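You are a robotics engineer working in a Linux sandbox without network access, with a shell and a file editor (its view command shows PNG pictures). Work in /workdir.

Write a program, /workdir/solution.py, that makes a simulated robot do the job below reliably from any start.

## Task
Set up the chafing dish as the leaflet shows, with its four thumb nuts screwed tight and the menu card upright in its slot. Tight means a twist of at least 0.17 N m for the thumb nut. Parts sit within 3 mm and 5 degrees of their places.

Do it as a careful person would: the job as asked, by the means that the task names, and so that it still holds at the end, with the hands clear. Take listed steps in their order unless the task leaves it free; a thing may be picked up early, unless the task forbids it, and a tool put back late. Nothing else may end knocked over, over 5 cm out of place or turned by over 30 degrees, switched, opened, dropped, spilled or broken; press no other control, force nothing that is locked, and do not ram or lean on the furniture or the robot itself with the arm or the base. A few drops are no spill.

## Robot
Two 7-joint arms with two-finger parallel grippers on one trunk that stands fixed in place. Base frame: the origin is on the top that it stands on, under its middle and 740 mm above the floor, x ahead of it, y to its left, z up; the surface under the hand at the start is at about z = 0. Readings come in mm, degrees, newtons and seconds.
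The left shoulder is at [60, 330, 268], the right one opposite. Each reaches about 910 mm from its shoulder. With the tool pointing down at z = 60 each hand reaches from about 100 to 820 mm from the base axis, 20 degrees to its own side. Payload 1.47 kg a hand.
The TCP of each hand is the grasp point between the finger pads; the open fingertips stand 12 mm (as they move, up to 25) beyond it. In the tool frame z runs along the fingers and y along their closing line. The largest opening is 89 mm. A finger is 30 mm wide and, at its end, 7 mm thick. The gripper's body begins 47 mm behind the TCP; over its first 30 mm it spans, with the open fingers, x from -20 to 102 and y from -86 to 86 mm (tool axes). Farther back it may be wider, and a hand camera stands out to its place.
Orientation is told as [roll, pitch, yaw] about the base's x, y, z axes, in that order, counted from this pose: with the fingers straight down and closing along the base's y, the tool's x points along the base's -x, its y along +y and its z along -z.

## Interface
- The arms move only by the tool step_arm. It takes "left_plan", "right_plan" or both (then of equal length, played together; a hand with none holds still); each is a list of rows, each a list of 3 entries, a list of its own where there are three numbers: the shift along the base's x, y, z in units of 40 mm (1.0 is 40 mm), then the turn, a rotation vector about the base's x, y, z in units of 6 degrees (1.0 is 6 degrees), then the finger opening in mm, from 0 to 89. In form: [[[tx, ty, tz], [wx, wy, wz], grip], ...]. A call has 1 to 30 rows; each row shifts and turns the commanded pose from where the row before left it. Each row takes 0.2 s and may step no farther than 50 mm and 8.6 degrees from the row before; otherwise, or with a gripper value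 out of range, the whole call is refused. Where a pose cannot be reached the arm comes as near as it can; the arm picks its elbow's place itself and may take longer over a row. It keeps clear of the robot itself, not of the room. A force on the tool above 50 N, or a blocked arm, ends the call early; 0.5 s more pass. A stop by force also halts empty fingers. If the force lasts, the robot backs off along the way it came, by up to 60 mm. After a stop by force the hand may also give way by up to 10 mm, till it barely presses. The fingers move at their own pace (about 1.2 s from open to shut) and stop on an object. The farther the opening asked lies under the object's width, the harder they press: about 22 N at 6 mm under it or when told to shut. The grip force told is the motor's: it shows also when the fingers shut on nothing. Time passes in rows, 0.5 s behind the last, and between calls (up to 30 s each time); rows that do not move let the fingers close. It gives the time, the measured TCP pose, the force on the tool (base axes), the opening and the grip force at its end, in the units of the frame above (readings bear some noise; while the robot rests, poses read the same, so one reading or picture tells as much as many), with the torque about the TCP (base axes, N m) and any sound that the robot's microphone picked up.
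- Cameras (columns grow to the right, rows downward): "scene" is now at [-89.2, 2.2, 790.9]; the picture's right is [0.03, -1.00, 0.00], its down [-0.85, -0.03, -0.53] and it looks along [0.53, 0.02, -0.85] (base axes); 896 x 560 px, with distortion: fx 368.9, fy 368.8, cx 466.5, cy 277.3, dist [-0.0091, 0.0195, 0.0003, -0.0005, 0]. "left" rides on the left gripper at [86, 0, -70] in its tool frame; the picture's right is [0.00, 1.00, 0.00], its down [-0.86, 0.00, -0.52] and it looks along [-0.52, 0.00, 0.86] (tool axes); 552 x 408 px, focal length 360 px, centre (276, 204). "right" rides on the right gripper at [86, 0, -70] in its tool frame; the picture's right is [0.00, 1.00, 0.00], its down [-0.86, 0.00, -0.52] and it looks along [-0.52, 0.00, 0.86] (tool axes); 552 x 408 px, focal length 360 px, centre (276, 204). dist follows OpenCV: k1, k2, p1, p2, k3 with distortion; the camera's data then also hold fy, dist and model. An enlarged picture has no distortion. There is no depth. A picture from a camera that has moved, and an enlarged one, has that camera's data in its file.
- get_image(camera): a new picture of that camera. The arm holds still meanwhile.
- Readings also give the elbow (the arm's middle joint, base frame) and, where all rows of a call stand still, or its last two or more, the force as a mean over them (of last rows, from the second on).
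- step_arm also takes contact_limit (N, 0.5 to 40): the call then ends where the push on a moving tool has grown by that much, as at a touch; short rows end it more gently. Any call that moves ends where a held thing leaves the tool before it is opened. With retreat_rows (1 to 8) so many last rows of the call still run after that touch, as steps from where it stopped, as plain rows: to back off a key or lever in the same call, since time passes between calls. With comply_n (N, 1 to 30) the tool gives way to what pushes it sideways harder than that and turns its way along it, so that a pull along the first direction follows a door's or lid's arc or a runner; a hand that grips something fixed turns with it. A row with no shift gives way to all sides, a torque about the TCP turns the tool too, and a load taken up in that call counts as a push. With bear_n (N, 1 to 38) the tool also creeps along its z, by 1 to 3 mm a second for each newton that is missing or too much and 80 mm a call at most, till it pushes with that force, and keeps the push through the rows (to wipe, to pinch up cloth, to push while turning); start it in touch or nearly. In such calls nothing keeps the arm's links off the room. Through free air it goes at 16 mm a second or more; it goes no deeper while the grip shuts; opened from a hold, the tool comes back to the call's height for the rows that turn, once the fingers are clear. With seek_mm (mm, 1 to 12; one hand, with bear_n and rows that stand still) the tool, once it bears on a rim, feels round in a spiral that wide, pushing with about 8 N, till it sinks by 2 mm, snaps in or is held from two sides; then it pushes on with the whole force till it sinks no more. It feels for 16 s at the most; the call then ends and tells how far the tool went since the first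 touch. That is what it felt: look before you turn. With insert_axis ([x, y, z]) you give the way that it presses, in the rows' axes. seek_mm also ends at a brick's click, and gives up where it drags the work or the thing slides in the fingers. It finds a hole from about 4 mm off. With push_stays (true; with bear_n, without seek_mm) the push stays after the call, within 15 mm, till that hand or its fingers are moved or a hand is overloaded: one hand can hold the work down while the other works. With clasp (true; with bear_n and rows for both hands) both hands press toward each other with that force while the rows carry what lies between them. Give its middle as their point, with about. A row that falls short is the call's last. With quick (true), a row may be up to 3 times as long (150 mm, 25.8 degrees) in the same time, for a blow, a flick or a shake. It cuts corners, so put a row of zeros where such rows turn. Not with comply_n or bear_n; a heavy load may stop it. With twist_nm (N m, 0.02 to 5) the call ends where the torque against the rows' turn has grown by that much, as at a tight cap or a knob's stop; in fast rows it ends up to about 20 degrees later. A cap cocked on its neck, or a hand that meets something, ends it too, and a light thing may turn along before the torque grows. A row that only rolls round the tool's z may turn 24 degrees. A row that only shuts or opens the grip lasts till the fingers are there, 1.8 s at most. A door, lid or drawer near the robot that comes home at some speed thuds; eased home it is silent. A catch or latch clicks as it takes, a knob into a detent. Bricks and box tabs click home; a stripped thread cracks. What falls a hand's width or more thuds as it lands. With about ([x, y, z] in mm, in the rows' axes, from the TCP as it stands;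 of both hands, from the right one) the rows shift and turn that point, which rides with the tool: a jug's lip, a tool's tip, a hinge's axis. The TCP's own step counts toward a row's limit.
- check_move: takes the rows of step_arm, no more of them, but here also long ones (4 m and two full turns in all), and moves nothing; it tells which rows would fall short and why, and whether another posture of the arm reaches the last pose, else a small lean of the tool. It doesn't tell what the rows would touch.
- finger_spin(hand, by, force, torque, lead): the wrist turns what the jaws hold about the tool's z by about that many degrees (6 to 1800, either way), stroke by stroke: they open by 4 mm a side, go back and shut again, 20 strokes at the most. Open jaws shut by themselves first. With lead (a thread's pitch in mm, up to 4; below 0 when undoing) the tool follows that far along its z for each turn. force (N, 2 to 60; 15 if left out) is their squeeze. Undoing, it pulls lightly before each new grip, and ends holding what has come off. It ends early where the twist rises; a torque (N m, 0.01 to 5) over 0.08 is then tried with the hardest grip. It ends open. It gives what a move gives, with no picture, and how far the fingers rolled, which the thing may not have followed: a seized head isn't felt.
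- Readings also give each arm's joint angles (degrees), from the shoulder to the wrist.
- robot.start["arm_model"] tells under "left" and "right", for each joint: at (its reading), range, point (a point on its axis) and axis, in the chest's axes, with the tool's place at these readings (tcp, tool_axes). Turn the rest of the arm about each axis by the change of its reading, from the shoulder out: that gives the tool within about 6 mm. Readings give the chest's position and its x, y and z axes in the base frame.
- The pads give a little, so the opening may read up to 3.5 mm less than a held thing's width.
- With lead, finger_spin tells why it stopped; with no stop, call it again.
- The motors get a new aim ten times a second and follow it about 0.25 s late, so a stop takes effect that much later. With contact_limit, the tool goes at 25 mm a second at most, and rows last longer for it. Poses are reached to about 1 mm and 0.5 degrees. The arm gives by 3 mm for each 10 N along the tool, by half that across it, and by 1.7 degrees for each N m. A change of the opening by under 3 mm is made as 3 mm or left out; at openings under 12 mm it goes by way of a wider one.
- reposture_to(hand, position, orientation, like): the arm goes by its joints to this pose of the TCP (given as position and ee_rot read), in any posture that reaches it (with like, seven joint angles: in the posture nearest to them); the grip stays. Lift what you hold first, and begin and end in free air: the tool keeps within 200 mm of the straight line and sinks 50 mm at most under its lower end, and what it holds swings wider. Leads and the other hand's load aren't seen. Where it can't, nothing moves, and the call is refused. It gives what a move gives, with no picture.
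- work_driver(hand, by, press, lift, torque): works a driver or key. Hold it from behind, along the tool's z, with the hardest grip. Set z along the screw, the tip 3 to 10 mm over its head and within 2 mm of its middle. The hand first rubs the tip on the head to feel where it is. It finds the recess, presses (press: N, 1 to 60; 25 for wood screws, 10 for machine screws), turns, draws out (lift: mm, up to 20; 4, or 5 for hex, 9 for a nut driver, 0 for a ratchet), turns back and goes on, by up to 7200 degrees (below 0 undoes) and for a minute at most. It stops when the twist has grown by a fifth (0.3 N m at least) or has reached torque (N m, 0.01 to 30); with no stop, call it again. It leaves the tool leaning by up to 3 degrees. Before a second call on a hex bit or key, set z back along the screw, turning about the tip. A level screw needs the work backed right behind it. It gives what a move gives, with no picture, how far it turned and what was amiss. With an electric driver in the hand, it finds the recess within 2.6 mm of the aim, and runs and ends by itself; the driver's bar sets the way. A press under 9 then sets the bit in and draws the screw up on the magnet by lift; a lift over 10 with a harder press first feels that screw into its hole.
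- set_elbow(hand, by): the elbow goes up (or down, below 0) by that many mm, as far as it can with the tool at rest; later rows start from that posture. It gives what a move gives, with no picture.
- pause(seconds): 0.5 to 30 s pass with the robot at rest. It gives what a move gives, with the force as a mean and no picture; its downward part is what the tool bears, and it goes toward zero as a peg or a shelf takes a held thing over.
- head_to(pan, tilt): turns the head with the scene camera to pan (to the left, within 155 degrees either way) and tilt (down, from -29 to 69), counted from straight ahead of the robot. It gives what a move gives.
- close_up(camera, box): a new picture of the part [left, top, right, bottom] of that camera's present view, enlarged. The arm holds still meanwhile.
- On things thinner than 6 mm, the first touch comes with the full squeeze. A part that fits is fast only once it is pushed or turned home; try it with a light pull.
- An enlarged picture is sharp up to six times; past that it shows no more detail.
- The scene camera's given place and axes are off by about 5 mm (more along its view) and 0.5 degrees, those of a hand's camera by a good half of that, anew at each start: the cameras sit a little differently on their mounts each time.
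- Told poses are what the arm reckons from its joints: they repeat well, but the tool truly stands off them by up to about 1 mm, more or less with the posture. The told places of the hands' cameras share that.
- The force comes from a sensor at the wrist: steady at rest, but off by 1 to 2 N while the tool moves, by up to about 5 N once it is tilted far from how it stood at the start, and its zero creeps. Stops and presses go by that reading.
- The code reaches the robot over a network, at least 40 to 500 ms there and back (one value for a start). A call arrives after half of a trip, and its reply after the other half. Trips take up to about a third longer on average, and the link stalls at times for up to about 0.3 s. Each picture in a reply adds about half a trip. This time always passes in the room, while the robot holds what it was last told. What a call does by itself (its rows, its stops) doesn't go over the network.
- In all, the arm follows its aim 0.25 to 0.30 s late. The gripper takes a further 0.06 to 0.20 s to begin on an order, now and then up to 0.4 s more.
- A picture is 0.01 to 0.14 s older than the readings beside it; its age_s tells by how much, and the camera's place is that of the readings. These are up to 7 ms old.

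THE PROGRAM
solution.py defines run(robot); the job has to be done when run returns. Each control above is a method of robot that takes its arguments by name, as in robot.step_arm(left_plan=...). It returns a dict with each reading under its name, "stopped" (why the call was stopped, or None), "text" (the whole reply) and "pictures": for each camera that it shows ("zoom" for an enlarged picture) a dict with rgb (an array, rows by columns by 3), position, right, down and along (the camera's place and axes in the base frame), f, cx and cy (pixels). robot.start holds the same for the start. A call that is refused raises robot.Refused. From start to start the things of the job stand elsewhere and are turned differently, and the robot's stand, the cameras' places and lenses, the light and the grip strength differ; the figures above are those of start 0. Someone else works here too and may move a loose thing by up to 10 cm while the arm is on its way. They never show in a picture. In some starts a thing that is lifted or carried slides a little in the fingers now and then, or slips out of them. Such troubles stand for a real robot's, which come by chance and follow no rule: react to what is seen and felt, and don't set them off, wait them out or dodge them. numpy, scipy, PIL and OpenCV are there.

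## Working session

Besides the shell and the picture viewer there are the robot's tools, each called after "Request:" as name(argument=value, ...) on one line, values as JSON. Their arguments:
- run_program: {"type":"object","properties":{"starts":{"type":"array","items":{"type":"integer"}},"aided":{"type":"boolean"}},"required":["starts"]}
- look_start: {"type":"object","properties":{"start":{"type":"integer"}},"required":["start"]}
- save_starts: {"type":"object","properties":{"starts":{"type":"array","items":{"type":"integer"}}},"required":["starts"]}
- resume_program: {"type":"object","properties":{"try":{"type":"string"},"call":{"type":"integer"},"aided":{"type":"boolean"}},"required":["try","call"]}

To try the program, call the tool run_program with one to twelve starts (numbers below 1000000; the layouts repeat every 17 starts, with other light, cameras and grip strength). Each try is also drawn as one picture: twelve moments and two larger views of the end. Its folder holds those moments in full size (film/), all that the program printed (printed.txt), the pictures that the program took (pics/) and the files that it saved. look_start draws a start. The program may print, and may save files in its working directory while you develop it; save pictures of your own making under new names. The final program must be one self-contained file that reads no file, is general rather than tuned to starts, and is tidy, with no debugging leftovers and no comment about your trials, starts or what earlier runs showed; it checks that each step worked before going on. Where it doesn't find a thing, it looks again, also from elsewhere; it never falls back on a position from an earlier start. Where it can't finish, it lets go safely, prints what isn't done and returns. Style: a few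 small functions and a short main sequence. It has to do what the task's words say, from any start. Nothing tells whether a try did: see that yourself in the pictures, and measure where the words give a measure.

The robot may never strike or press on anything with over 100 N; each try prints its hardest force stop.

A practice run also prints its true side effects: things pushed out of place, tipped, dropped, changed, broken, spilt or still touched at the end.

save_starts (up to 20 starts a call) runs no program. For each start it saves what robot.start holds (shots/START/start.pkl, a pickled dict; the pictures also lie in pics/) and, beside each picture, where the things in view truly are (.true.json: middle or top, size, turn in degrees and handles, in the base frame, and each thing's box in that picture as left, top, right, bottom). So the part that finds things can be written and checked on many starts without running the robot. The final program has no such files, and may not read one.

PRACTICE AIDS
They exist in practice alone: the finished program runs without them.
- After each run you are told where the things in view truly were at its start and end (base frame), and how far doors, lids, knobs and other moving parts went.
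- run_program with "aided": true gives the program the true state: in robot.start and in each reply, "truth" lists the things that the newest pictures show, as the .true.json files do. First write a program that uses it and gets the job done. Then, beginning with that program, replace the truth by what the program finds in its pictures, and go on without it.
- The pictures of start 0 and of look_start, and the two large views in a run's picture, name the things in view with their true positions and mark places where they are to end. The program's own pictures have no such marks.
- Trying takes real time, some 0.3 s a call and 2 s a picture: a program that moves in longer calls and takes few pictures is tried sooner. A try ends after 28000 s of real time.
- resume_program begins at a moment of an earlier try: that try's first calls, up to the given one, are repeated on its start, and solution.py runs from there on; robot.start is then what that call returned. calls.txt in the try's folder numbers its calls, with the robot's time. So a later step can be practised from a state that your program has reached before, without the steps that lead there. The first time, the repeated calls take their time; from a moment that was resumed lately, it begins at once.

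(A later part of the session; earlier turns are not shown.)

```bash
cd /workdir; ls; ls runs | tail -20; cat runs/044_start216/log.txt | cut -c1-220 | head -60; ls runs/044_start216 runs/044_start216/o
```

```text
__pycache__
ac2.py
acc.py
aid.py
asm.py
at.py
at2.py
at3.py
at4.py
build.sh
cal0.pkl
cj.py
cn.py
cn2.py
cnt.py
core.py
cr.py
dev.py
devsol.py
ds.py
dv.py
e1.py
ev.sh
exp.py
fake.py
fr.py
fr2.py
fr3.py
gr.py
grid.py
hits.py
iv.sh
iw.sh
kin.py
lay.py
layouts.pkl
ld.py
lg.sh
lgt.py
ll.sh
ln.py
log.txt
mc.py
mc2.py
meas.py
meas2.py
mk.py
mo.py
mont.py
nl.py
ov
pics
pm.py
pn.py
prog.py
qs.py
rcd.py
rec.py
rk.py
runs
shots
sl.py
solution.py
sp.py
src
src_ctx10
src_ctx11
src_ctx12
src_ctx13
src_ctx5a
src_ctx7
src_ctx9
start0
sub.py
sv.py
t1.py
t2.py
t3.py
t4.py
t5.py
tn.py
top.py
tr.py
tune.py
tv.py
v
041_start15
042_start1
043_start199
043_start200
043_start203
043_start204
043_start209
043_start211
044_start212
044_start213
044_start214
044_start215
044_start216
044_start217
044_start218
044_start220
044_start221
044_start222
044_start223
044_start224
#1 step_arm l=4x[  0.    0.  126.4   0.    0.    0. ] g89 
     t1.4/2 [423.8, 186.8, 430.7] [-0.1, 0.0, 0.1] F [-0.1, 0.2, -0.2] M [-0.02, -0.01, 0.0] gap 88.8 0.0 left joints allow a turn about the tool's z of: [80.0, -330.0]
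#2 step_arm r=5x[  0.    0.  153.9   0.    0.    0. ] g89 
     t3.0/3 [427.6, -175.4, 430.5] [0.0, -0.1, 0.1] F [-0.2, 0.2, -0.2] M [-0.03, -0.04, 0.0] gap 88.8 0.1 right joints allow a turn about the tool's z of: [330.0, -30.0]
#3 head_to pan=0 tilt=52
#4 get_image camera=scene
#5 reposture_to hand=left pos=[470, 349, 400] ori=[-1, 0, 99] lik=[50, -18, -42, 101, -12, 91, -73] 
     t6.5/7 [470.9, 348.1, 400.4] [-0.5, 0.4, 98.8] F [0.0, 0.1, -0.1] M [-0.02, 0.01, 0.0] gap 88.8 0.0
#6 reposture_to hand=left pos=[442, 523, 370] ori=[0, 2, -163] lik=[26, -16, -45, 105, -11, 85, 0] 
     t8.7/9 [441.5, 523.4, 369.7] [0.4, 1.5, -162.6] F [0.1, 0.1, 0.1] M [-0.01, 0.03, 0.0] gap 88.8 0.0
#7 step_arm l=1x[0 0 0 0 0 0] g89 
     t9.4/9 [441.5, 523.4, 369.7] [0.4, 1.5, -162.8] F [0.1, -0.1, 0.1] M [0.01, 0.02, 0.0] gap 88.8 0.1 left joints allow a turn about the tool's z of: [220.0, -180.0]
#8 reposture_to hand=right pos=[474, -346, 400] ori=[1, 0, -99] lik=[46, -16, -40, 101, -10, 91, -74] 
     t11.7/12 [474.3, -346.0, 400.9] [0.5, 0.5, -98.7] F [-0.4, 0.5, -0.1] M [-0.08, -0.06, 0.0] gap 88.8 0.0
#9 reposture_to hand=right pos=[442, -523, 370] ori=[0, 2, 163] lik=[26, -16, -45, 105, -11, 85, 0] 
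     t13.9/14 [441.1, -523.5, 369.8] [-0.3, 1.3, 162.9] F [-0.3, 0.3, 0.1] M [-0.03, -0.04, 0.0] gap 88.8 0.0
#10 step_arm r=1x[0 0 0 0 0 0] g89 
     t14.7/14 [441.2, -523.1, 370.1] [-0.3, 1.3, 163.0] F [-0.1, 0.3, -0.1] M [-0.04, -0.02, 0.0] gap 88.8 0.2 right joints allow a turn about the tool's z of: [180.0, -220.0]
#11 close_up camera=scene box=[124, 113, 784, 525]
   detect leaflet [  30 1050 -600  680] ['(373.9 -379.9 0.0|0.0 0.0 134.8)'] 11.3s
   detect leaflet [  30 1050 -600  680] [] 4.9s
#12 close_up camera=scene box=[124, 113, 784, 525]
   detect burner tray [  30 1050 -600  680] ['(541.9 -124.2 0.0|0.0 0.0 143.9)'] 25.9s
   detect rack [  30 1050 -600  680] ['(682.8 50.9 0.0|0.0 0.0 135.5)'] 69.3s
   detect pan frame [  30 1050 -600  680] ['(908.9 -265.1 0.0|0.0 0.0 132.4)'] 20.7s
   detect water pan [  30 1050 -600  680] ['(712.7 -399.7 0.0|0.0 0.0 129.6)'] 16.1s
   detect food dish [  30 1050 -600  680] ['(193.7 150.0 0.0|0.0 0.0 49.8)', '(290.4 2.0 0.0|0.0 0.0 57.6)'] 30.5s
   detect dish lid [  30 1050 -600  680] ['(414.5 120.6 0.0|0.0 0.0 45.3)', '(282.7 244.9 0.0|0.0 0.0 47.7)'] 23.3s
   detect fuel can [  30 1050 -600  680] ['(450.9 271.7 0.0|0.0 0.0 -0.0)', '(365.9 335.6 0.0|0.0 0.0 -0.0)'] 5.9s
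   detect thumb nut [  30 1050 -600  680] ['(470.7 176.6 0.0|0.0 0.0 2.0)', '(525.9 133.8 0.0|0.0 0.0 -2.1)', '(502.5 207.5 0.0|0.0 0.0 -0.0)', '(557.0 183.1 0.0|0.0 0.0 -0.0)'] 9.3s
#13 close_up camera=scene box=[272, 231, 496, 371]
   fit thumb nut 1 OK q0.67 n61 (471.8 176.3 -0.0|0.0 0.0 2.0) d [ 1.1  -0.33 -0.  ] [0. 0. 0.] err[-12.2 -36.7  -1.3] yaw-0.0 tilt0 0.2s
#14 close_up camera=scene box=[294, 211, 518, 351]
   fit thumb nut 1 OK q0.67 n60 (527.6 133.4 -0.0|0.0 0.0 -2.1) d [ 1.69 -0.41 -0.  ] [0. 0. 0.] err[-10.4 -54.6  -1.3] yaw-0.1 tilt0 0.2s
#15 close_up camera=scene box=[259, 219, 483, 359]
   fit thumb nut 1 OK q0.63 n60 (502.4 207.8 -0.0|0.0 0.0 -0.0) d [-0.15  0.31 -0.  ] [0. 0. 0.] err[18.4 -5.2 -1.3] yaw-0.0 tilt0 0.2s
#16 close_up camera=scene box=[273, 200, 497, 340]
   fit thumb nut 1 OK q0.63 n60 (556.2 183.6 -0.0|0.0 0.0 -0.0) d [-0.86  0.55 -0.  ] [0. 0. 0.] err[18.2 -4.4 -1.3] yaw-0.0 tilt0 0.2s
#17 reposture_to hand=left pos=[537, -134, 240] ori=[0, 16, 60] lik=[39, 39, 0, 62, 16, 77, -85] 
     t57.8/269 [536.6, -135.6, 238.8] [0.1, 16.0, 59.9] F [-0.1, -0.2, -0.1] M [0.05, -0.02, -0.01] gap 88.8 0.1
#18 close_up camera=left box=[0, 0, 552, 408]
   fit burner tray 1 FAIL q0.17 n180 (540.2 -130.6 3.5|0.2 -0.1 144.0) d [-1.61 -6.42  3.51] [-0.09  0.14  0.13] err[ 16.7 -11.7   3.5] yaw0.0 tilt0 1.0s
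#19 reposture_to hand=left pos=[442, 523, 370] ori=[0, 2, -163] lik=[26, -16, -45, 105, -11, 85, 0] 
     t60.5/272 [440.5, 524.0, 369.2] [0.2, 1.5, -162.8] F [0.0, -0.2, 0.2] M [0.03, 0.0, 0.01] gap 88.8 0.1
#20 step_arm l=1x[0 0 0 0 0 0] g89 
     t61.3/273 [441.5, 522.9, 369.9] [0.3, 1.6, -162.8] F [-0.1, 0.0, 0.0] M [0.0, -0.01, 0.0] gap 88.8 0.1 left joints allow a turn about the tool's z of: [220.0, -180.0]
#21 close_up camera=scene box=[124, 113, 784, 525]
#22 close_up camera=scene box=[384, 197, 676, 380]
   detect burner tray [ 412.  672. -254.    6.] ['(542.7 -124.3 0.0|0.0 0.0 143.9)'] 9.0s
#23 reposture_to hand=left pos=[538, -135, 240] ori=[0, 16, 60] lik=[39, 39, 0, 61, 16, 77, -85] 
     t65.8/288 [537.5, -135.2, 240.2] [-0.2, 16.2, 59.7] F [0.1, -0.4, -0.7] M [0.03, 0.03, -0.01] gap 88.8 0.0
#24 close_up camera=left box=[0, 0, 552, 408]
   fit burner tray 1 FAIL q0.19 n182 (539.5 -130.5 2.7|0.2 -0.2 144.2) d [-3.15 -6.16  2.73] [-0.06  0.25  0.3 ] err[ 16.1 -11.6   2.7] yaw0.2 tilt0 1.0s
#25 reposture_to hand=left pos=[442, 523, 370] ori=[0, 2, -163] lik=[26, -16, -45, 105, -11, 85, 0] 
     t69.3/292 [442.5, 523.0, 370.2] [0.4, 1.5, -162.7] F [0.0, 0.1, -0.1] M [-0.01, 0.0, 0.01] gap 88.8 0.1
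#26 step_arm l=1x[0 0 0 0 0 0] g89 
     t70.8/293 [441.4, 523.2, 370.4] [0.4, 1.5, -162.7] F [0.0, -0.1, 0.2] M [0.01, 0.01, 0.0] gap 88.8 0.0 left joints allow a turn about the tool's z of: [220.0, -180.0]
#27 close_up camera=scene box=[124, 113, 784, 525]
#28 close_up camera=scene box=[384, 197, 676, 380]
   detect burner tray [ 413.  673. -254.    6.] ['(542.7 -124.5 0.0|0.0 0.0 143.9)'] 6.8s
runs/044_start216:
calls.txt
film
film.png
log.txt
o
pics
printed.txt
solution.py

runs/044_start216/o:
0011.jpg
0011_detect.pkl
0012.jpg
0012_detect.pkl
0013.jpg
0013_nut.pkl
0014.jpg
0014_nut.pkl
0015.jpg
0015_nut.pkl
0016.jpg
0016_nut.pkl
0018.jpg
0018_tray.pkl
0022.jpg
0022_detect.pkl
0024.jpg
0024_tray.pkl
0028.jpg
0028_detect.pkl
0030.jpg
0030_tray.pkl
0034.jpg
0034_detect.pkl
0036.jpg
0036_tray.pkl
0040.jpg
0040_detect.pkl
```

```bash
cd /workdir; wc -l src/*; cat src/f_finding*
```

```text
   76 src/a_geometry.py
  289 src/b_parts.py
  282 src/c_vision.py
  122 src/d_reach.py
  215 src/e_robot.py
  324 src/f_finding.py
  423 src/g_handling.py
  235 src/h_steps.py
   54 src/i_job.py
 2020 total
# ---------------------------------------------------------------- finding things

WORK_AREA = (30, 1050, -600, 680)
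SURE = {CAN: 0.5, NUT: 0.35, RACK: 0.5, LEG: 0.45, CARD: 0.45, EASEL: 0.72, TIPPED_EASEL: 0.87}


def missing(part):
    """Notes that the part has to be looked for, and gives the trouble to raise."""
    part.lost = True
    return Trouble(f"the {part.kind.name} is not where it should be")


def is_sure(kind, found, share=1.0):
    return found.quality > max(0.35, share * SURE.get(kind, 0.6)) and found.count >= 12


def around(point, reach):
    return point[0] - reach, point[0] + reach, point[1] - reach, point[1] + reach


def within(area, point):
    return area[0] < point[0] < area[1] and area[2] < point[1] < area[3]


def area_corners(area, z=0):
    return np.array(list(product(area[:2], area[2:], [z])), float)


def covers(part, point):
    corners, local = apply(inv(part.pose), part.corners), apply(inv(part.pose), point)
    return ((corners.min(0) < local) & (local < corners.max(0)))[:2].all()


def levelled(T, z=0):
    return pose(*T[:2, 3], z, heading(T[:3, 0]))


def move_all(parts, move):
    for part in parts:
        part.pose = move @ part.pose


def detect(cell, group, picture, area, count=1, but=()):
    """Poses on the table, clear of known things, at which the picture shows such a group of parts; the surest first."""
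    kind, solids, found = group[0].kind, cell.solids(but), []
    known = [part for part in cell.parts if part not in but]
    printed = [part.corners for part in known if part.kind in EASELS]
    fits = [(fit([part.moved(T) for part in group], [picture], ROUGH, solids=solids, reach=10), T)
            for T in search(group, picture, area, 6 * count + 10, printed)]
    for result, T in sorted(fits, key=lambda pair: -pair[0].quality):
        new = group[0].moved(levelled(result.move @ T))
        shown = is_sure(kind, result) and result.count > kind.size / 6 and picture.tint(new) > kind.tint
        shown &= kind is not NUT or not blocked(new.middle[None], picture.pose[:3, 3], solids)[0]
        if shown and not any(covers(part, new.pose[:3, 3]) or covers(new, part.pose[:3, 3]) for part in known + found):
            found.append(new)
    return [part.pose for part in found]


def refit(cell, parts, pictures, spread=ON_TABLE, axes=None, reach=6):
    """Fits the parts as one body, and takes their new poses if the pictures bear them out."""
    solids = cell.solids(but=parts)
    best = fit(parts, pictures, spread, axes, solids, 2.5)
    best = best_fit(best, parts, [EYE], 0.75, pictures, spread, axes, solids, reach)
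    ring = [pose(*point) for point in circle(reach / 2.5, 0)[::6] if reach > 6]
    best = best_fit(best, parts, ring, 0.75, pictures, spread, axes, solids, 4)
    if not is_sure(parts[0].kind, best, 0.75):
        return None
    move_all(parts, best.move)
    return best


def lacking(cell, kinds=KIT):
    """Those of the kinds of which not all parts are known."""
    return [kind for kind in kinds if len(cell.of(kind)) < KIT.get(kind, 0)]


def survey(cell, picture, look, area):
    """Adds the parts of the kit that are not yet known; a nut only once a closer look bears it out."""
    for kind in lacking(cell):
        contents = IN_RACK * (kind is RACK)
        for T in detect(cell, [Part(kind, EYE)] + contents, picture, area, KIT[kind]):
            new = Part(kind, T)
            if kind in lacking(cell) and (kind is not NUT or refit(cell, [new], [look(new.corners)], reach=4)):
                cell.parts += [new] + [Part(part.kind, T @ part.pose, new) for part in contents]


def overview(cell):
    cell.park()
    return cell.look(area_corners((120, 950, -520, 560)))


def complete(cell, kinds):
    """Sees that all parts of these kinds are known, looking from the head and then, if need be, from the hands."""
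    if lacking(cell, kinds):
        survey(cell, overview(cell), cell.look, WORK_AREA)
    for arm in cell.arms:
        for y, x in product((100, 300, 500), (300, 500, 700)):
            point = np.array([x, -arm.side * y, 0])
            if lacking(cell, kinds) and (joints := arm.viewpoint(point, 450)) is not None:
                arm.travel(joints)
                survey(cell, arm.look(), arm.look, around(point, 200))
        arm.park()
    for kind in lacking(cell, kinds):
        raise Trouble(f"a {kind.name} can't be found")


def hand_views(cell, point, span, zoom=None):
    """Pictures of the point from up to three sides, by the cameras of the free hands."""
    pictures, sides = [], [0, 120, 240]
    free = [arm for arm in cell.arms if not arm.load]
    for far, arm in product((span, span + 100), sorted(free, key=lambda arm: norm(arm.tool[:2, 3] - point[:2]))):
        for first in sides * (len(pictures) < 2):
            joints = arm.viewpoint(point, far, range(first, first + 90, 30))
            if joints is not None:
                arm.travel(joints)
                pictures.append(arm.look(zoom))
        arm.park()
    return pictures


def overlook(arm, part, facing=(0, 0, 0)):
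    """A picture of the whole part from above, if possible facing this way, or else from where the hand is."""
    joints = arm.viewpoint(part.middle, 190 + part.kind.size / 2, facing=facing)
    if joints is not None:
        arm.travel(joints)
    return arm.look()


def relocate(cell, root, pictures):
    """Looks for a part, and all that is on it, that may have been moved along the table; tells whether it was found."""
    group = cell.group(root)
    upright = [part.moved(inv(root.pose)) for part in group]
    looks = FRAME if any(part.kind is FRAME for part in group) else root.kind
    for picture in pictures:
        for T in detect(cell, upright, picture, around(root.pose[:3, 3], 130), but=group):
            move_all(group, nearest_like(looks, T, root.pose) @ inv(root.pose))
            root.lost = False
            return True
    return False


def could_lie(cell, part, known):
    """Whether the part would rest on something at its pose, and isn't a known thing, the brass slot or mere print."""
    room = Room(FURNITURE[:1] + cell.solids(but=[known]))
    if part.kind is NUT and (abs(apply(inv(cell.tray.pose @ SLOT), part.middle)) < [46, 9, 40]).all():
        return False
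    return (room.clearance(np.array([frame[:3, 3] for frame, _ in part.solids] + [part.middle])) > 0
            and room.clearance(points_in(part.solids)) < 8
            and not any(covers(other, part.middle) for other in cell.parts if other.kind in EASELS)
            and all(norm(other.middle - part.middle) > 10 for other in cell.of(part.kind) if other is not known))


def likeliest(cell, part, starts, pictures):
    """The merit and the pose of the best of the fits that begin at these poses; None if none is good."""
    kind, solids, found = part.kind, cell.solids(but=[part]), []
    for start in [Part(kind, T) for T in starts]:
        result = fit([start], pictures, ANY_WAY, pose(*start.middle), solids, 3 + kind.span / 40)
        seen = start.moved(result.move)
        if is_sure(kind, result, 0.95) and could_lie(cell, seen, part) and any(p.tint(seen) > kind.tint for p in pictures):
            marks = np.mean([grain(picture, seen, solids) for picture in pictures]) if kind is NUT else 0
            found.append((result.quality + 0.035 * marks + 0.08 * (lean(seen.pose) < 6), seen.pose))
    return max(found, key=itemgetter(0), default=None)


def make_out(cell, part, point):
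    """How surely and just how a part that the head sees near the point lies there; None if it is not there."""
    kind, solids = part.kind, cell.solids(but=[part])
    head = cell.look(point + oblong(1, 1, 0) * (1.6 * kind.span + 60))
    views = hand_views(cell, point, 210 + 0.6 * kind.span, point + circle(kind.span + 70, 0))
    best = likeliest(cell, part, search_anyhow(kind, [head] + views, point), views) if views else None
    if best and kind.topples > 90:
        best = likeliest(cell, part, [best[1] @ twin for twin in [EYE] + kind.twins] + tumbled(kind, best[1]), views)
    if best and kind is CAN and sum(lettering(picture, Part(CAN, best[1]), solids) for picture in [head] + views) < 0:
        return best[0], best[1] @ CAN_UPENDED
    return best


def perches(cell, part, picture, pixel):
    """Where a part that shows at the pixel may lie: at the lowest point in view, or high up on something."""
    solids, line = cell.solids(but=[part]), picture.sightline(pixel, np.arange(10, 180, 5))
    room, line = Room(solids), line[~blocked(line, picture.pose[:3, 3], picture.fingers + solids)]
    high = [point for point in line[12:] if part.kind.size < 100 and room.clearance(point[None] - [0, 0, 20]) < 12]
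    return [point for point in list(line[:1]) + high[-1:] if within(WORK_AREA, point)]


def changed_places(cell, part, picture):
    """The points, nearest to the part's last place first, at which the head sees something new of about its size."""
    changed = differences(cell.before, picture) & (picture.channels[YELLOW] > part.kind.tint)
    count, labels = cv2.connectedComponents(cv2.morphologyEx(changed.astype("u1"), cv2.MORPH_CLOSE, np.ones((13, 13))))
    points = []
    for pixels in [np.argwhere(labels == label)[:, ::-1] for label in range(1, count)]:
        extent = np.ptp(pixels, axis=0) / (part.kind.span * picture.scale(part.middle))
        if len(pixels) > 30 and norm(extent) > 0.25:
            for piece in np.array_split(pixels[pixels[:, extent.argmax()].argsort()], min(3, int(norm(extent) + 0.8))):
                points += perches(cell, part, picture, (piece.min(0) + piece.max(0)) / 2)
    return sorted(points, key=lambda point: norm(point[:2] - part.middle[:2]))


def at_rest(cell, part, T):
    """A seen pose made exact: level if it stands on the table, with its x down if it is slim and has toppled."""
    kind = part.kind
    if kind is NUT:
        room = Room(FURNITURE[:1] + cell.solids(but=[part]))
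        foot = apply(T, [[0, 0, 10]]) - [0, 0, 10 + 2.3 * norm(T[:2, 2])]
        T = shifted(T, z=next((z for z in np.arange(4, -7, -0.5) if not room.clearance(foot + [0, 0, z])), 0))
    if lean(T) < 4 and abs(T[2, 3]) < 4:
        return levelled(T)
    if lean(T) > 30 and kind.topples > 90:
        toppled = pose(*T[:3, 3], heading(T[:3, 2]), lean(T))
        return nearest_like(kind, T, toppled) if kind.period and lean(T) < 70 else toppled
    return T


def track_down(cell, part, picture):
    """The pose of a part that lies anyhow, looked for where the head's picture suggests; None if it isn't found."""
    kind, tried = part.kind, []
    flat = [] if kind in (LEG, CARD) else detect(cell, [Part(kind, EYE)], picture, WORK_AREA, but=[part])
    points = [Part(kind, T).middle for T in flat[:1]] + changed_places(cell, part, picture)[:5]
    points.insert(len(points) if part.lost and not part.base else 0, part.middle)
    while points and len(tried) < 8:
        point = points.pop(0)
        if all(norm(point - other) > kind.span / 5 for other in tried):
            tried.append(point)
            if seen := make_out(cell, part, point):
                if seen[0] > 0.62:
                    return at_rest(cell, part, seen[1])
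                points.append(Part(kind, seen[1]).middle)
    return None


def find(cell, part, picture):
    """Finds a part that has fallen or been moved, with the help of the head's picture; tells whether it was found."""
    kind = part.kind
    if kind.holds and (T := track_down(cell, part, picture)) is not None:
        move_all([other for other in cell.parts if other is part or other.base is part], T @ inv(part.pose))
        part.base, part.lost = None, False
        return True
    point = np.r_[part.pose[:2, 3], 0]
    return kind.size > 100 and not part.base and (
        relocate(cell, part, [cell.look(area_corners(around(point, 130 + kind.size / 3)))])
        or relocate(cell, part, hand_views(cell, point, 380)))


def looks_moved(cell, part, picture, changed):
    """Whether the picture has changed where the part was in plain view, and a closer look doesn't show it there."""
    pixels = picture.edges([part], cell.solids(but=[part]))[1]
    plain = len(pixels) > (0.7 * len(picture.edges([part])[1]) if part.base else 12)
    pixels = pixels[picture.inside(pixels)].astype(int)
    if not plain or len(pixels) < 12 or changed[pixels[:, 1], pixels[:, 0]].mean() < 0.25:
        return False
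    if part.base:
        return not is_sure(part.kind, fit([part], [cell.look(part.corners)], NEAR, solids=cell.solids(but=[part])), 0.75)
    return not refit(cell, cell.group(part), [cell.look(part.corners)], reach=12)


def review(cell):
    """Sees from the head whether things still are where they were, and finds those that aren't."""
    picture, mishap = overview(cell), any(part.lost for part in cell.parts)
    changed = differences(cell.before, picture)
    for part in sorted(cell.parts, key=lambda part: (bool(part.kind.holds), not part.lost, bool(part.base), -part.kind.size)):
        if part.lost or (mishap or part.root is not cell.tray) and looks_moved(cell, part, picture, changed):
            if not find(cell, part, picture) and part.lost:
                if part.kind is not NUT:
                    raise Trouble(f"the {part.kind.name} can't be found")
                cell.parts.remove(part)
    if not mishap:
        cell.before = picture


def calibrate(arm):
    """Finds how the hand's camera truly sits, from views of the tray from all sides; tells whether that went well."""
    cell, tray, pictures = arm.cell, arm.cell.tray, []
    cell.park(but=arm)
    for first, x, span in ((0, 0, 330), (90, 90, 200), (180, 0, 330), (270, -90, 200)):
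        joints = arm.viewpoint(apply(tray.pose, [x, -11, 12]), span, range(first, first + 90, 30))
        if joints is not None:
            arm.travel(joints)
            pictures.append(arm.look())
            if not refit(cell, [tray], pictures[-1:], ROUGH, reach=15):
                return False
            tray.pose = levelled(tray.pose)
    found = fit([tray], pictures, [5, 5, 0.1, 0.02, 0.02, 2], None, cell.solids([tray]), 8, [3, 3, 3, 0.4, 0.4, 0.4])
    if found.quality > 0.65:
        arm.mount, tray.pose = found.mount, levelled(found.move @ tray.pose)
    return arm.mount is not EYE


def calibrate_head(cell):
    """Finds how the head's camera truly sits, from the tray as the hands have seen it; tells whether that went well."""
    picture, tray = overview(cell), cell.tray
    for T in detect(cell, [Part(TRAY, EYE)], picture, around(tray.middle, 80), but=cell.parts)[:1]:
        seen, true = apply(inv(picture.pose), [T[:3, 3], tray.pose[:3, 3]])
        picture.pose = picture.pose @ from_twist(np.r_[0, 0, 0, np.degrees(np.cross(seen, true) / (seen @ true))])
        found = fit([tray], [picture], FIXED, reach=6, mount_spread=[5, 5, 7, 0.5, 0.5, 0.5])
        if found.quality > 0.6:
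            cell.mount, cell.before = found.mount, picture
    return cell.mount is not EYE


def note_easel(cell, picture):
    """Notes the leaflet's easel, if it is on the table, as a thing to keep clear of."""
    cell.parts += [Part(kind, T) for kind in EASELS for T in detect(cell, [Part(kind, EYE)], picture, WORK_AREA)][:1]


def get_ready(cell):
    """Finds all the parts and calibrates the cameras on the tray."""
    for arm in cell.arms:
        arm.slide(shifted(arm.tool, z=430 - arm.tool[2, 3]), pace=35)
    cell.call("head_to", pan=0, tilt=52)
    cell.head = cell.call("get_image", camera="scene")["pictures"]["scene"]
    note_easel(cell, overview(cell))
    complete(cell, [TRAY])
    for _ in range(4):
        if all(arm.mount is not EYE or calibrate(arm) for arm in cell.arms) and calibrate_head(cell):
            break
        find(cell, cell.tray, overview(cell))
    else:
        raise Trouble("the cameras can't be calibrated on the burner tray")
    cell.parts = cell.of(TRAY)
    note_easel(cell, cell.before)
    complete(cell, [kind for kind in KIT if kind is not NUT])
    cell.spots = [part.moved(EYE) for part in cell.parts if part.kind.holds and not part.base]
```

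```bash
cd /workdir; sed -n 60,100p runs/044_start216/log.txt | cut -c1-220; cat runs/044_start216/printed.txt | tail -5; cat rcd.py; cat src/c_vision.py
```

```text
   detect burner tray [ 413.  673. -254.    6.] ['(542.7 -124.5 0.0|0.0 0.0 143.9)'] 6.8s
#29 reposture_to hand=left pos=[538, -135, 240] ori=[0, 16, 60] lik=[39, 39, 0, 61, 16, 78, -85] 
     t75.9/307 [539.0, -133.9, 239.3] [-0.2, 16.0, 60.1] F [0.1, -0.2, -0.3] M [0.03, 0.01, -0.01] gap 88.8 0.2
#30 close_up camera=left box=[0, 0, 552, 408]
   fit burner tray 1 FAIL q0.16 n183 (539.6 -130.4 2.7|0.1 -0.1 144.1) d [-3.13 -5.95  2.74] [0.   0.1  0.26] err[ 16.1 -11.5   2.7] yaw0.1 tilt0 0.7s
#31 reposture_to hand=left pos=[442, 523, 370] ori=[0, 2, -163] lik=[26, -16, -45, 105, -11, 85, 0] 
     t78.7/311 [441.7, 525.2, 370.3] [0.4, 1.6, -162.8] F [-0.1, 0.1, 0.1] M [0.0, -0.01, 0.0] gap 88.8 0.1
#32 step_arm l=1x[0 0 0 0 0 0] g89 
     t80.3/312 [441.7, 523.2, 370.3] [0.3, 1.6, -162.9] F [-0.1, 0.0, 0.2] M [-0.01, -0.01, 0.0] gap 88.8 0.0 left joints allow a turn about the tool's z of: [220.0, -180.0]
#33 close_up camera=scene box=[124, 113, 784, 525]
#34 close_up camera=scene box=[384, 197, 676, 380]
   detect burner tray [ 413.  673. -254.    6.] ['(542.8 -124.4 0.0|0.0 0.0 143.9)'] 5.9s
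#35 reposture_to hand=left pos=[538, -135, 240] ori=[0, 16, 60] lik=[39, 39, 0, 61, 16, 78, -85] 
     t85.3/324 [538.5, -133.3, 240.1] [-0.2, 16.2, 60.0] F [0.1, -0.2, -0.4] M [0.03, 0.01, -0.01] gap 88.8 0.1
#36 close_up camera=left box=[0, 0, 552, 408]
   fit burner tray 1 FAIL q0.18 n192 (546.5 -128.5 -7.3|0.1 -0.0 144.1) d [ 3.65 -4.06 -7.28] [-0.05  0.07  0.19] err[23.  -9.6 -7.3] yaw0.1 tilt0 0.3s
#37 reposture_to hand=left pos=[442, 523, 370] ori=[0, 2, -163] lik=[26, -16, -45, 105, -11, 85, 0] 
     t88.8/328 [443.0, 522.4, 370.5] [0.2, 1.4, -163.0] F [-0.1, -0.1, 0.0] M [0.01, 0.0, 0.0] gap 88.8 0.0
#38 step_arm l=1x[0 0 0 0 0 0] g89 
     t90.4/329 [441.9, 523.7, 370.3] [0.2, 1.4, -162.9] F [-0.2, 0.0, 0.3] M [0.0, -0.02, 0.01] gap 88.8 0.1 left joints allow a turn about the tool's z of: [220.0, -180.0]
#39 close_up camera=scene box=[124, 113, 784, 525]
#40 close_up camera=scene box=[384, 197, 676, 380]
   detect burner tray [ 413.  673. -254.    6.] ['(542.7 -124.4 0.0|0.0 0.0 143.9)'] 1.7s
Traceback (most recent call last):
  File "/workdir/dev.py", line 97, in run
    try: fn(Proxy(robot))
         ~~^^^^^^^^^^^^^^
  File "/workdir/dev.py", line 152, in run
    P.print=_print; SAVE[0]='all'; cell=P.Cell(robot); P.get_ready(cell); save(cell,"ready"); P.persist(cell,P.set_tray); job(cell,until)
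                                                       ~~~~~~~~~~~^^^^^^
  File "/workdir/prog.py", line 1302, in get_ready
    raise Trouble("the cameras can't be calibrated on the burner tray")
prog.Trouble: the cameras can't be calibrated on the burner tray

EXC Trouble("the cameras can't be calibrated on the burner tray")
import dev,glob,pickle,sys,cv2
import prog as P
from prog import *
def get(f):
    d=pickle.load(open(f,'rb')); return dev.unpack(d['parts']),dev.unpack(d['others']),[Picture(a,*b) for a,b in d['pics']],d
def model(r1=10.4,z1=17.5,r2=11.9,z2=12.7,rh=12.3,top=20):
    NUT.edges=[outline(circle(r1,z1),16,0),outline(circle(r2,z2),16,0),outline(circle(4.4,0),12,0)]
    NUT.hulls=[(np.r_[circle(rh,0),circle(rh,z2),circle(r1,z1),circle(3,top)],32,1,YELLOW)]
if __name__=='__main__':
    model(); ims=[]
    fs=sorted(glob.glob('runs/028_start86/o/*_nut.pkl'))[4:9]+sorted(glob.glob('runs/031_start108/o/*_nut.pkl'))[4:7]
    for f in fs:
        parts,others,pics,d=get(f); r=dev._fit(parts,pics[:1],ON_TABLE,reach=6); n=parts[0].moved(r.move); im=pics[0].im
        dev.draw(im,pics[0],[n],(0,0,255)); cv2.putText(im,f'{f[-12:-8]} {r.quality:.2f}',(5,20),0,.7,(0,255,255),2); ims.append(cv2.resize(im,(420,310)))
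    cv2.imwrite('v/a.png',np.vstack([np.hstack(ims[:4]),np.hstack(ims[4:8])]))
import json,os
def pic(run,n):
    calls=[l.split() for l in open(f'runs/{run}/calls.txt')]; pc=[int(c[0]) for c in calls if c[-1] in('close_up','get_image')]
    fs=sorted((f for f in glob.glob(f'runs/{run}/pics/*.png') if '/000_' not in f),key=lambda f:int(os.path.basename(f).split('_')[0])); f=fs[pc.index(n)]
    j=json.load(open(f[:-3]+'json')); j['rgb']=cv2.imread(f)[:,:,::-1]; return Picture(j)
# ---------------------------------------------------------------- seeing

ON_TABLE = np.array([30, 30, 0.01, 0.01, 0.01, 15])
NEAR = np.array([3, 3, 0.01, 0.01, 0.01, 1])
STILL = NEAR / 3
ROUGH = np.array([30, 30, 4, 0.5, 0.5, 15])
ANY_WAY = np.array([15, 15, 15, 10, 10, 10])
FIXED = np.full(6, 1e-4)
QUALITY = attrgetter("quality")


def blocked(points, eye, solids):
    """Which points are hidden from the eye by these boxes."""
    if not solids:
        return np.zeros(len(points), bool)
    frames, half = np.array([s[0] for s in solids]), np.array([s[1] for s in solids])[..., None] - 0.6
    back = frames[:, :3, :3].transpose(0, 2, 1)
    start, ray = back @ (points.T - frames[:, :3, 3:]), back @ (eye - points).T + 1e-9
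    a, b = (-half - start) / ray, (half - start) / ray
    enter, leave = np.minimum(a, b).max(1), np.maximum(a, b).min(1)
    return ((enter < leave) & (enter > 0) & (enter < 1)).any(0)


class Picture:
    """An undistorted picture, as a grey and a yellowness channel, with its camera."""

    def __init__(self, data, mount=EYE, fingers=()):
        self.told = from_axes(data["right"], data["down"], data["along"], data["position"])
        self.pose = self.told @ mount
        self.f, self.centre = data["f"], np.array([data["cx"], data["cy"]])
        self.fingers = list(fingers)
        rgb = data["rgb"].astype("f")
        smooth = cv2.GaussianBlur(rgb, (0, 0), 1)
        warm, blue = smooth[..., :2].mean(2), smooth[..., 2]
        self.channels = np.array([rgb.mean(2), (warm - blue) / (warm + blue + 12)])
        self.size = np.array(rgb.shape[1::-1])

    def project(self, points):
        local = (points - self.pose[:3, 3]) @ self.pose[:3, :3]
        return local[..., :2] / np.maximum(local[..., 2:], 1) * self.f + self.centre

    def scale(self, points):
        """Pixels to the mm at these points."""
        return self.f / np.maximum((points - self.pose[:3, 3]) @ self.pose[:3, 2], 1)

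    def sightline(self, pixel, levels):
        """The points at these levels that show at the pixel."""
        ray = self.pose[:3, :3] @ np.r_[(pixel - self.centre) / self.f, 1]
        return self.pose[:3, 3] + np.outer((levels - self.pose[2, 3]) / ray[2], ray)

    def inside(self, pixels, rim=4):
        return ((pixels > rim) & (pixels < self.size - rim)).all(-1)

    def values(self, channel, points):
        pixels = (self.project(points) - 0.5).astype("f")[None]
        return cv2.remap(self.channels[channel], pixels, None, cv2.INTER_LINEAR, borderMode=cv2.BORDER_REPLICATE)[0]

    def tint(self, part):
        """The yellowness of the picture where the part's middle is."""
        return np.median(self.values(YELLOW, (part.corners + 2 * part.corners.mean(0)) / 3))

    def faces(self, points, normals, share, solids):
        """Which points of a surface are in view and turned to the camera by at least this cosine."""
        views = self.pose[:3, 3] - points
        turned = (views * normals).sum(1) > share * norm(views, axis=1) * norm(normals, axis=1)
        return turned & ~blocked(points, self.pose[:3, 3], self.fingers + solids)

    def edges(self, parts, solids=()):
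        """The parts' unhidden edge samples: points, pixels, inward normals in the picture, signs, channels."""
        eye, samples = self.pose[:3, 3], []
        for part in parts:
            T, rows = part.pose, np.vstack(part.kind.edges or [np.zeros((0, 8))])
            rows = [rows[~blocked(apply(T, rows[:, :3]), eye, part.solids)]]
            for corners, count, sign, channel in part.kind.hulls:
                order = cv2.convexHull(self.project(apply(T, corners)).astype("f"), clockwise=True, returnPoints=False)
                rows.append(outline(corners[order.ravel()], count, sign, channel))
            rows = np.vstack(rows)
            rows[:, :3], rows[:, 3:6] = apply(T, rows[:, :3]), rows[:, 3:6] @ T[:3, :3].T
            rows[:, 6] *= np.where((T[2, 3] > 6) & (rows[:, 7] == GREY), 0.25, 1)
            others = [solid for other in parts if other is not part for solid in other.solids]
            samples.append(rows[~blocked(rows[:, :3], eye, self.fingers + list(solids) + others)])
        rows = np.vstack(samples)
        pixels = self.project(rows[:, :3])
        along = self.project(rows[:, :3] + rows[:, 3:6]) - pixels
        normals = along[:, ::-1] * [1, -1] / (norm(along, axis=1)[:, None] + 1e-9)
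        return rows[:, :3], pixels, normals, rows[:, 6], rows[:, 7].astype(int)

    def match(self, parts, reach, solids):
        """For each edge sample in view: how far (mm) along its normal the picture shows an edge, if at all."""
        sample = self.edges(parts, solids)
        points, pixels, normals, signs, channels = [a[self.inside(sample[1])] for a in sample]
        if not len(points):
            return points, normals, np.zeros(0), np.zeros(0, bool)
        scale = self.scale(points)
        span = np.clip(reach * scale, 2, 45)[:, None]
        steps = np.arange(-int(span.max() + 3), int(span.max() + 3) + 0.1, 0.5)
        sideways = normals[:, ::-1] * [-1, 1]
        profile = np.zeros((len(points), len(steps)))
        for aside, channel in product((-3, -1.5, 0, 1.5, 3), set(channels)):
            grid = (pixels + aside * sideways - 0.5)[:, None] + steps[:, None] * normals[:, None]
            values = cv2.remap(self.channels[channel], grid.astype("f"), None, cv2.INTER_LINEAR,
                               borderMode=cv2.BORDER_REPLICATE)
            profile += values * (channels == channel)[:, None] / 5
        slope = 2 * gaussian_filter1d(profile, 1.6, axis=1, order=1)
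        slope = slope * signs[:, None] + abs(slope) * (1 - abs(signs[:, None]))
        strength = slope / np.where(channels[:, None] == GREY, 0.03 * (profile + 25), 0.008)
        peak = (slope >= np.roll(slope, 1, 1)) & (slope >= np.roll(slope, -1, 1)) & (abs(steps) <= span)
        merit = peak * (strength > 1) * np.sqrt(np.maximum(slope, 0)) * np.exp(-(steps / span) ** 2)
        i, k = np.arange(len(points)), merit.argmax(1).clip(1, len(steps) - 2)
        before, at, after = slope[i, k - 1], slope[i, k], slope[i, k + 1]
        offset = steps[k] + 0.25 * (before - after) / np.minimum(before - 2 * at + after, -1e-9)
        return points, normals, offset / scale, merit[i, k] > 0

    def direction_maps(self, slack, ignored=()):
        """Edge strength within `slack` pixels, for each channel: 16 directions, then 16 of either sign."""
        maps = []
        for image, floor in ((np.log(self.channels[GREY] + 15), 0.035), (self.channels[YELLOW], 0.02)):
            gy, gx = np.gradient(cv2.GaussianBlur(image, (0, 0), max(0.8, slack / 3)))
            size = np.hypot(gx, gy) + 1e-9
            weight = size ** 2 / (size ** 2 + (floor / max(1, slack / 3)) ** 2)
            kernel = np.ones((2 * round(slack) + 1,) * 2, "u1")
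            signed = []
            for a in np.arange(16) * np.pi / 8:
                facing = ((gx * float(np.cos(a)) + gy * float(np.sin(a))) / size - 0.7).clip(0) / 0.3
                near = cv2.dilate((255 * facing * weight).astype("u1"), kernel)
                signed.append(cv2.blur(near, kernel.shape))
            maps += signed + [np.maximum(signed[k], signed[k - 8]) for k in range(16)]
        blind = np.pad(np.zeros(self.size[::-1] - 2, "u1"), 1, constant_values=1)
        for corners in ignored:
            cv2.fillConvexPoly(blind, cv2.convexHull(self.project(corners).astype("i4")), 1)
        return np.where(blind, np.uint8(60), maps)


@dataclass
class Fit:
    move: np.ndarray
    quality: float                                  # the share of the edge samples in view that the pictures show
    count: int
    mount: np.ndarray


def fit(parts, pictures, spread=ON_TABLE, axes=None, solids=(), reach=6, mount_spread=FIXED):
    """The move, of about `spread` along and about `axes`, that lays the parts' edges on the pictures' edges."""
    axes = pose(*parts[0].pose[:3, 3]) if axes is None else axes
    move, mount = EYE, inv(pictures[0].told) @ pictures[0].pose
    prior, x = 1.0 / np.r_[spread, mount_spread] ** 2, np.zeros(12)
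    if not parts[0].kind.period and lean(parts[0].pose) < 45:
        prior[5] = 1e6
    for span in np.geomspace(reach, parts[0].kind.vague, 7):
        rows, misses, hits, ways = [], [], [], []
        for picture in pictures:
            points, normals, offset, found = picture.match([p.moved(move) for p in parts], span, solids)
            hits.append(found & (abs(offset) < np.maximum(0.7 * span, 1.1 / picture.scale(points))))
            seen = apply(inv(picture.pose), points)
            pull = np.c_[normals, -(normals * seen[:, :2]).sum(1) / seen[:, 2]]
            push = pull @ picture.pose[:3, :3].T @ axes[:3, :3]
            arm = apply(inv(axes), points) - x[:3]
            ways.append(push[:, :2] / (norm(push[:, :2], axis=1)[:, None] + 1e-9))
            rows.append(np.c_[push, np.radians(np.cross(arm, push)), -pull, -np.radians(np.cross(seen, pull))][found])
            misses.append(offset[found])
        J, miss, step = np.vstack(rows), np.concatenate(misses), np.zeros(12)
        for softness in (1, 0.5, 0.3, 0.3):
            weight = 2 / (1 + ((miss - J @ step) / (softness * span)) ** 2) ** 2
            step = np.linalg.solve(J.T * weight @ J + np.diag(prior), J.T @ (weight * miss) - prior * x)
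        x += step
        move = axes @ from_twist(x[:6]) @ inv(axes)
        if mount_spread is not FIXED:
            for picture in pictures:
                picture.pose = picture.told @ mount @ from_twist(x[6:])
    hits, ways = np.concatenate(hits), np.vstack(ways)
    worst = np.linalg.eigvals(np.linalg.solve(ways.T @ ways + 3 * np.eye(2), ways.T * hits @ ways + 1.2 * np.eye(2))).real
    return Fit(move, min(hits.sum() / (len(hits) + 3), 1.6 * worst.min()), len(hits), mount @ from_twist(x[6:]))


def best_fit(best, parts, starts, enough, *arguments):
    """The best of a first fit and those begun at these moves, which are tried until one is good enough."""
    for start in starts:
        if best.quality < enough:
            found = fit([part.moved(start) for part in parts], *arguments)
            found.move = found.move @ start
            best = max(best, found, key=QUALITY)
    return best


def likeness(picture, maps, parts, shifts):
    """How well the picture's edges suit the parts, for each of the shifts."""
    points, _, normals, signs, channels = [a[::1 + len(a) // 80] for a in picture.edges(parts)]
    way = np.round(np.arctan2(normals[:, 1], normals[:, 0]) * 8 / np.pi + 8 * (signs < 0)).astype(int) % 16
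    seen, moves = apply(inv(picture.pose), points).astype("f"), (shifts @ picture.pose[:3, :3]).astype("f")
    x, y, z = seen.T[:, None] + moves.T[..., None]
    u, v = [(a / z.clip(1) * picture.f + int(centre)).clip(0, int(size) - 1).astype(int)
            for a, centre, size in zip((x, y), picture.centre, picture.size)]
    return maps[32 * channels + 16 * (abs(signs) < 1) + way, v, u].sum(1) / (len(points) + 3)


def search(parts, picture, area, count, ignored=()):
    """The likeliest places for a group of parts, given at the origin, within area = (x0, x1, y0, y1)."""
    kind = parts[0].kind
    step = np.clip(kind.size / 25, 2, 10)
    middle = np.array([np.mean(area[:2]), np.mean(area[2:]), 0])
    maps = picture.direction_maps(np.clip(0.6 * step * picture.scale(middle), 1, 9), ignored)
    period = kind.period if lean(parts[0].pose) < 1 else 360
    tile = np.arange(-15, 16) * step
    shifts = np.array(list(product(tile, tile, [0])))
    found, best = [], []
    for x, y in product(*[np.arange(low + tile[-1], high + tile[-1], 31 * step) for low, high in (area[:2], area[2:])]):
        if picture.inside(picture.project(apply(pose(x, y), tile[-1] * oblong(2, 2, 0))), -60).any():
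            for yaw in np.arange(0, period or 1, np.degrees(2 * step / kind.size)):
                score = likeness(picture, maps, [part.moved(pose(x, y, 0, yaw)) for part in parts], shifts)
                found += [(score[i], x + shifts[i, 0], y + shifts[i, 1], yaw) for i in np.argsort(score)[:-40:-1]]
    for _, x, y, yaw in sorted(found, reverse=True)[:3000]:
        if len(best) < count and all(np.hypot(x - a, y - b) > step + 10 or 4 < abs(yaw - c) < period - 4
                                     for a, b, c in best):
            best.append((x, y, yaw))
    return [pose(x, y, 0, yaw) @ twin for x, y, yaw in best for twin in [EYE] + kind.twins]


def attitudes(kind):
    """Turns that cover the ways in which a fallen part may lie."""
    step = np.clip(1500 / kind.span, 8, 20)
    for tilt in np.linspace(0, kind.topples, round(kind.topples / step) + 1):
        spins = kind.period if kind.topples < 90 or not tilt else 0
        for towards in np.linspace(0, 360, int(360 * np.sin(np.radians(tilt)) / step) + 1, endpoint=False):
            for spin in np.arange(0, spins or 1, step):
                yield pose(yaw=towards, pitch=tilt) @ pose(yaw=spin)


def search_anyhow(kind, pictures, point, count=16):
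    """The likeliest poses of a part that lies anyhow on the first picture's line of sight to the point."""
    first, step, centred = pictures[0], max(2.2, kind.span / 30), pose(*-kind.box[0])
    along = first.sightline(first.project(point), np.arange(5, 190, 0.8 * step)) - point
    across = step * np.array(list(product(range(-10, 11), repeat=2))) @ first.pose[:3, :2].T
    maps = [picture.direction_maps(np.clip(0.8 * step * picture.scale(point), 1, 12)) for picture in pictures]
    parts = [Part(kind, pose(*point) @ turn @ centred) for turn in attitudes(kind)]
    rough = sorted([(likeness(first, maps[0], [part], across), part) for part in parts], key=lambda pair: -pair[0].max())
    found, best = [], []
    for score, part in rough[:1200]:
        shifts = (across[np.argsort(score)[-10:], None] + along).reshape(-1, 3)
        score = sum(likeness(picture, one, [part], shifts) for picture, one in zip(pictures, maps))
        score *= part.corners[:, 2].min() + shifts[:, 2] > -1.5 * step
        found.append((score.max(), shifted(part.pose, *shifts[score.argmax()])))
    for _, T in sorted(found, key=lambda pair: -pair[0])[:20 * count]:
        corners = Part(kind, T).corners
        if len(best) < count and all(abs(corners - Part(kind, other).corners).max() > 2.5 * step for other in best):
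            best.append(T)
    return [T @ twin for T in best for twin in [EYE] + kind.twins]


def tumbled(kind, T):
    """Poses of a small part that has its middle as at T, but lies in other ways."""
    middle, ahead = Part(kind, T).middle, heading(T[:3, 2])
    ways = product((0, 45, 90, 140, 180), range(0, 360, 30)) if kind is NUT else product(range(0, 121, 15), [0])
    return [pose(*middle, ahead + yaw, tilt) @ pose(*-kind.box[0]) @ twin
            for tilt, yaw in ways if tilt % 180 or not yaw for twin in [EYE] + kind.twins]


def grain(picture, nut, solids):
    """How well lines in the picture run as the nut's grooves and the rim of its hole would."""
    points, view = apply(nut.pose, KNURL[:, :3]), picture.pose[:3, 3] - nut.middle
    across = np.cross(KNURL[:, 3:6] @ nut.pose[:3, :3].T, view)
    across /= norm(across, axis=1)[:, None] + 1e-9
    ripple, wrong = [abs([1, -2, 1] @ np.log([picture.values(GREY, points + k * step) + 15 for k in (-1, 0, 1)]))
                     for step in (across, np.cross(across, view / norm(view)))]
    return ((ripple - wrong) / (ripple + wrong + 0.2) - 0.05) @ picture.faces(points, points - nut.middle, 0.6, solids)


def lettering(picture, can, solids):
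    """How much paler the can's label is along its bold line than where that would be if the can were upended."""
    ring = np.vstack([circle(29.4, z) for z in range(23, 28)])
    bold, plain = apply(can.pose, ring), apply(can.pose, ring * [1, 1, -1] + CAN_UPENDED[:3, 3])
    shown = picture.faces(bold, (bold + plain) / 2 - can.middle, 0.25, solids)
    shown &= picture.faces(plain, (bold + plain) / 2 - can.middle, 0.25, solids)
    return (picture.values(YELLOW, bold) - picture.values(YELLOW, plain)) @ shown


def differences(before, after):
    """Where two pictures from the same place differ."""
    grey = np.log((after.channels[GREY] + 20) / (before.channels[GREY] + 20))
    change = abs(grey - np.median(grey)) + 2 * abs(after.channels[YELLOW] - before.channels[YELLOW])
    return cv2.GaussianBlur(change, (0, 0), 1.5) > 0.2
```

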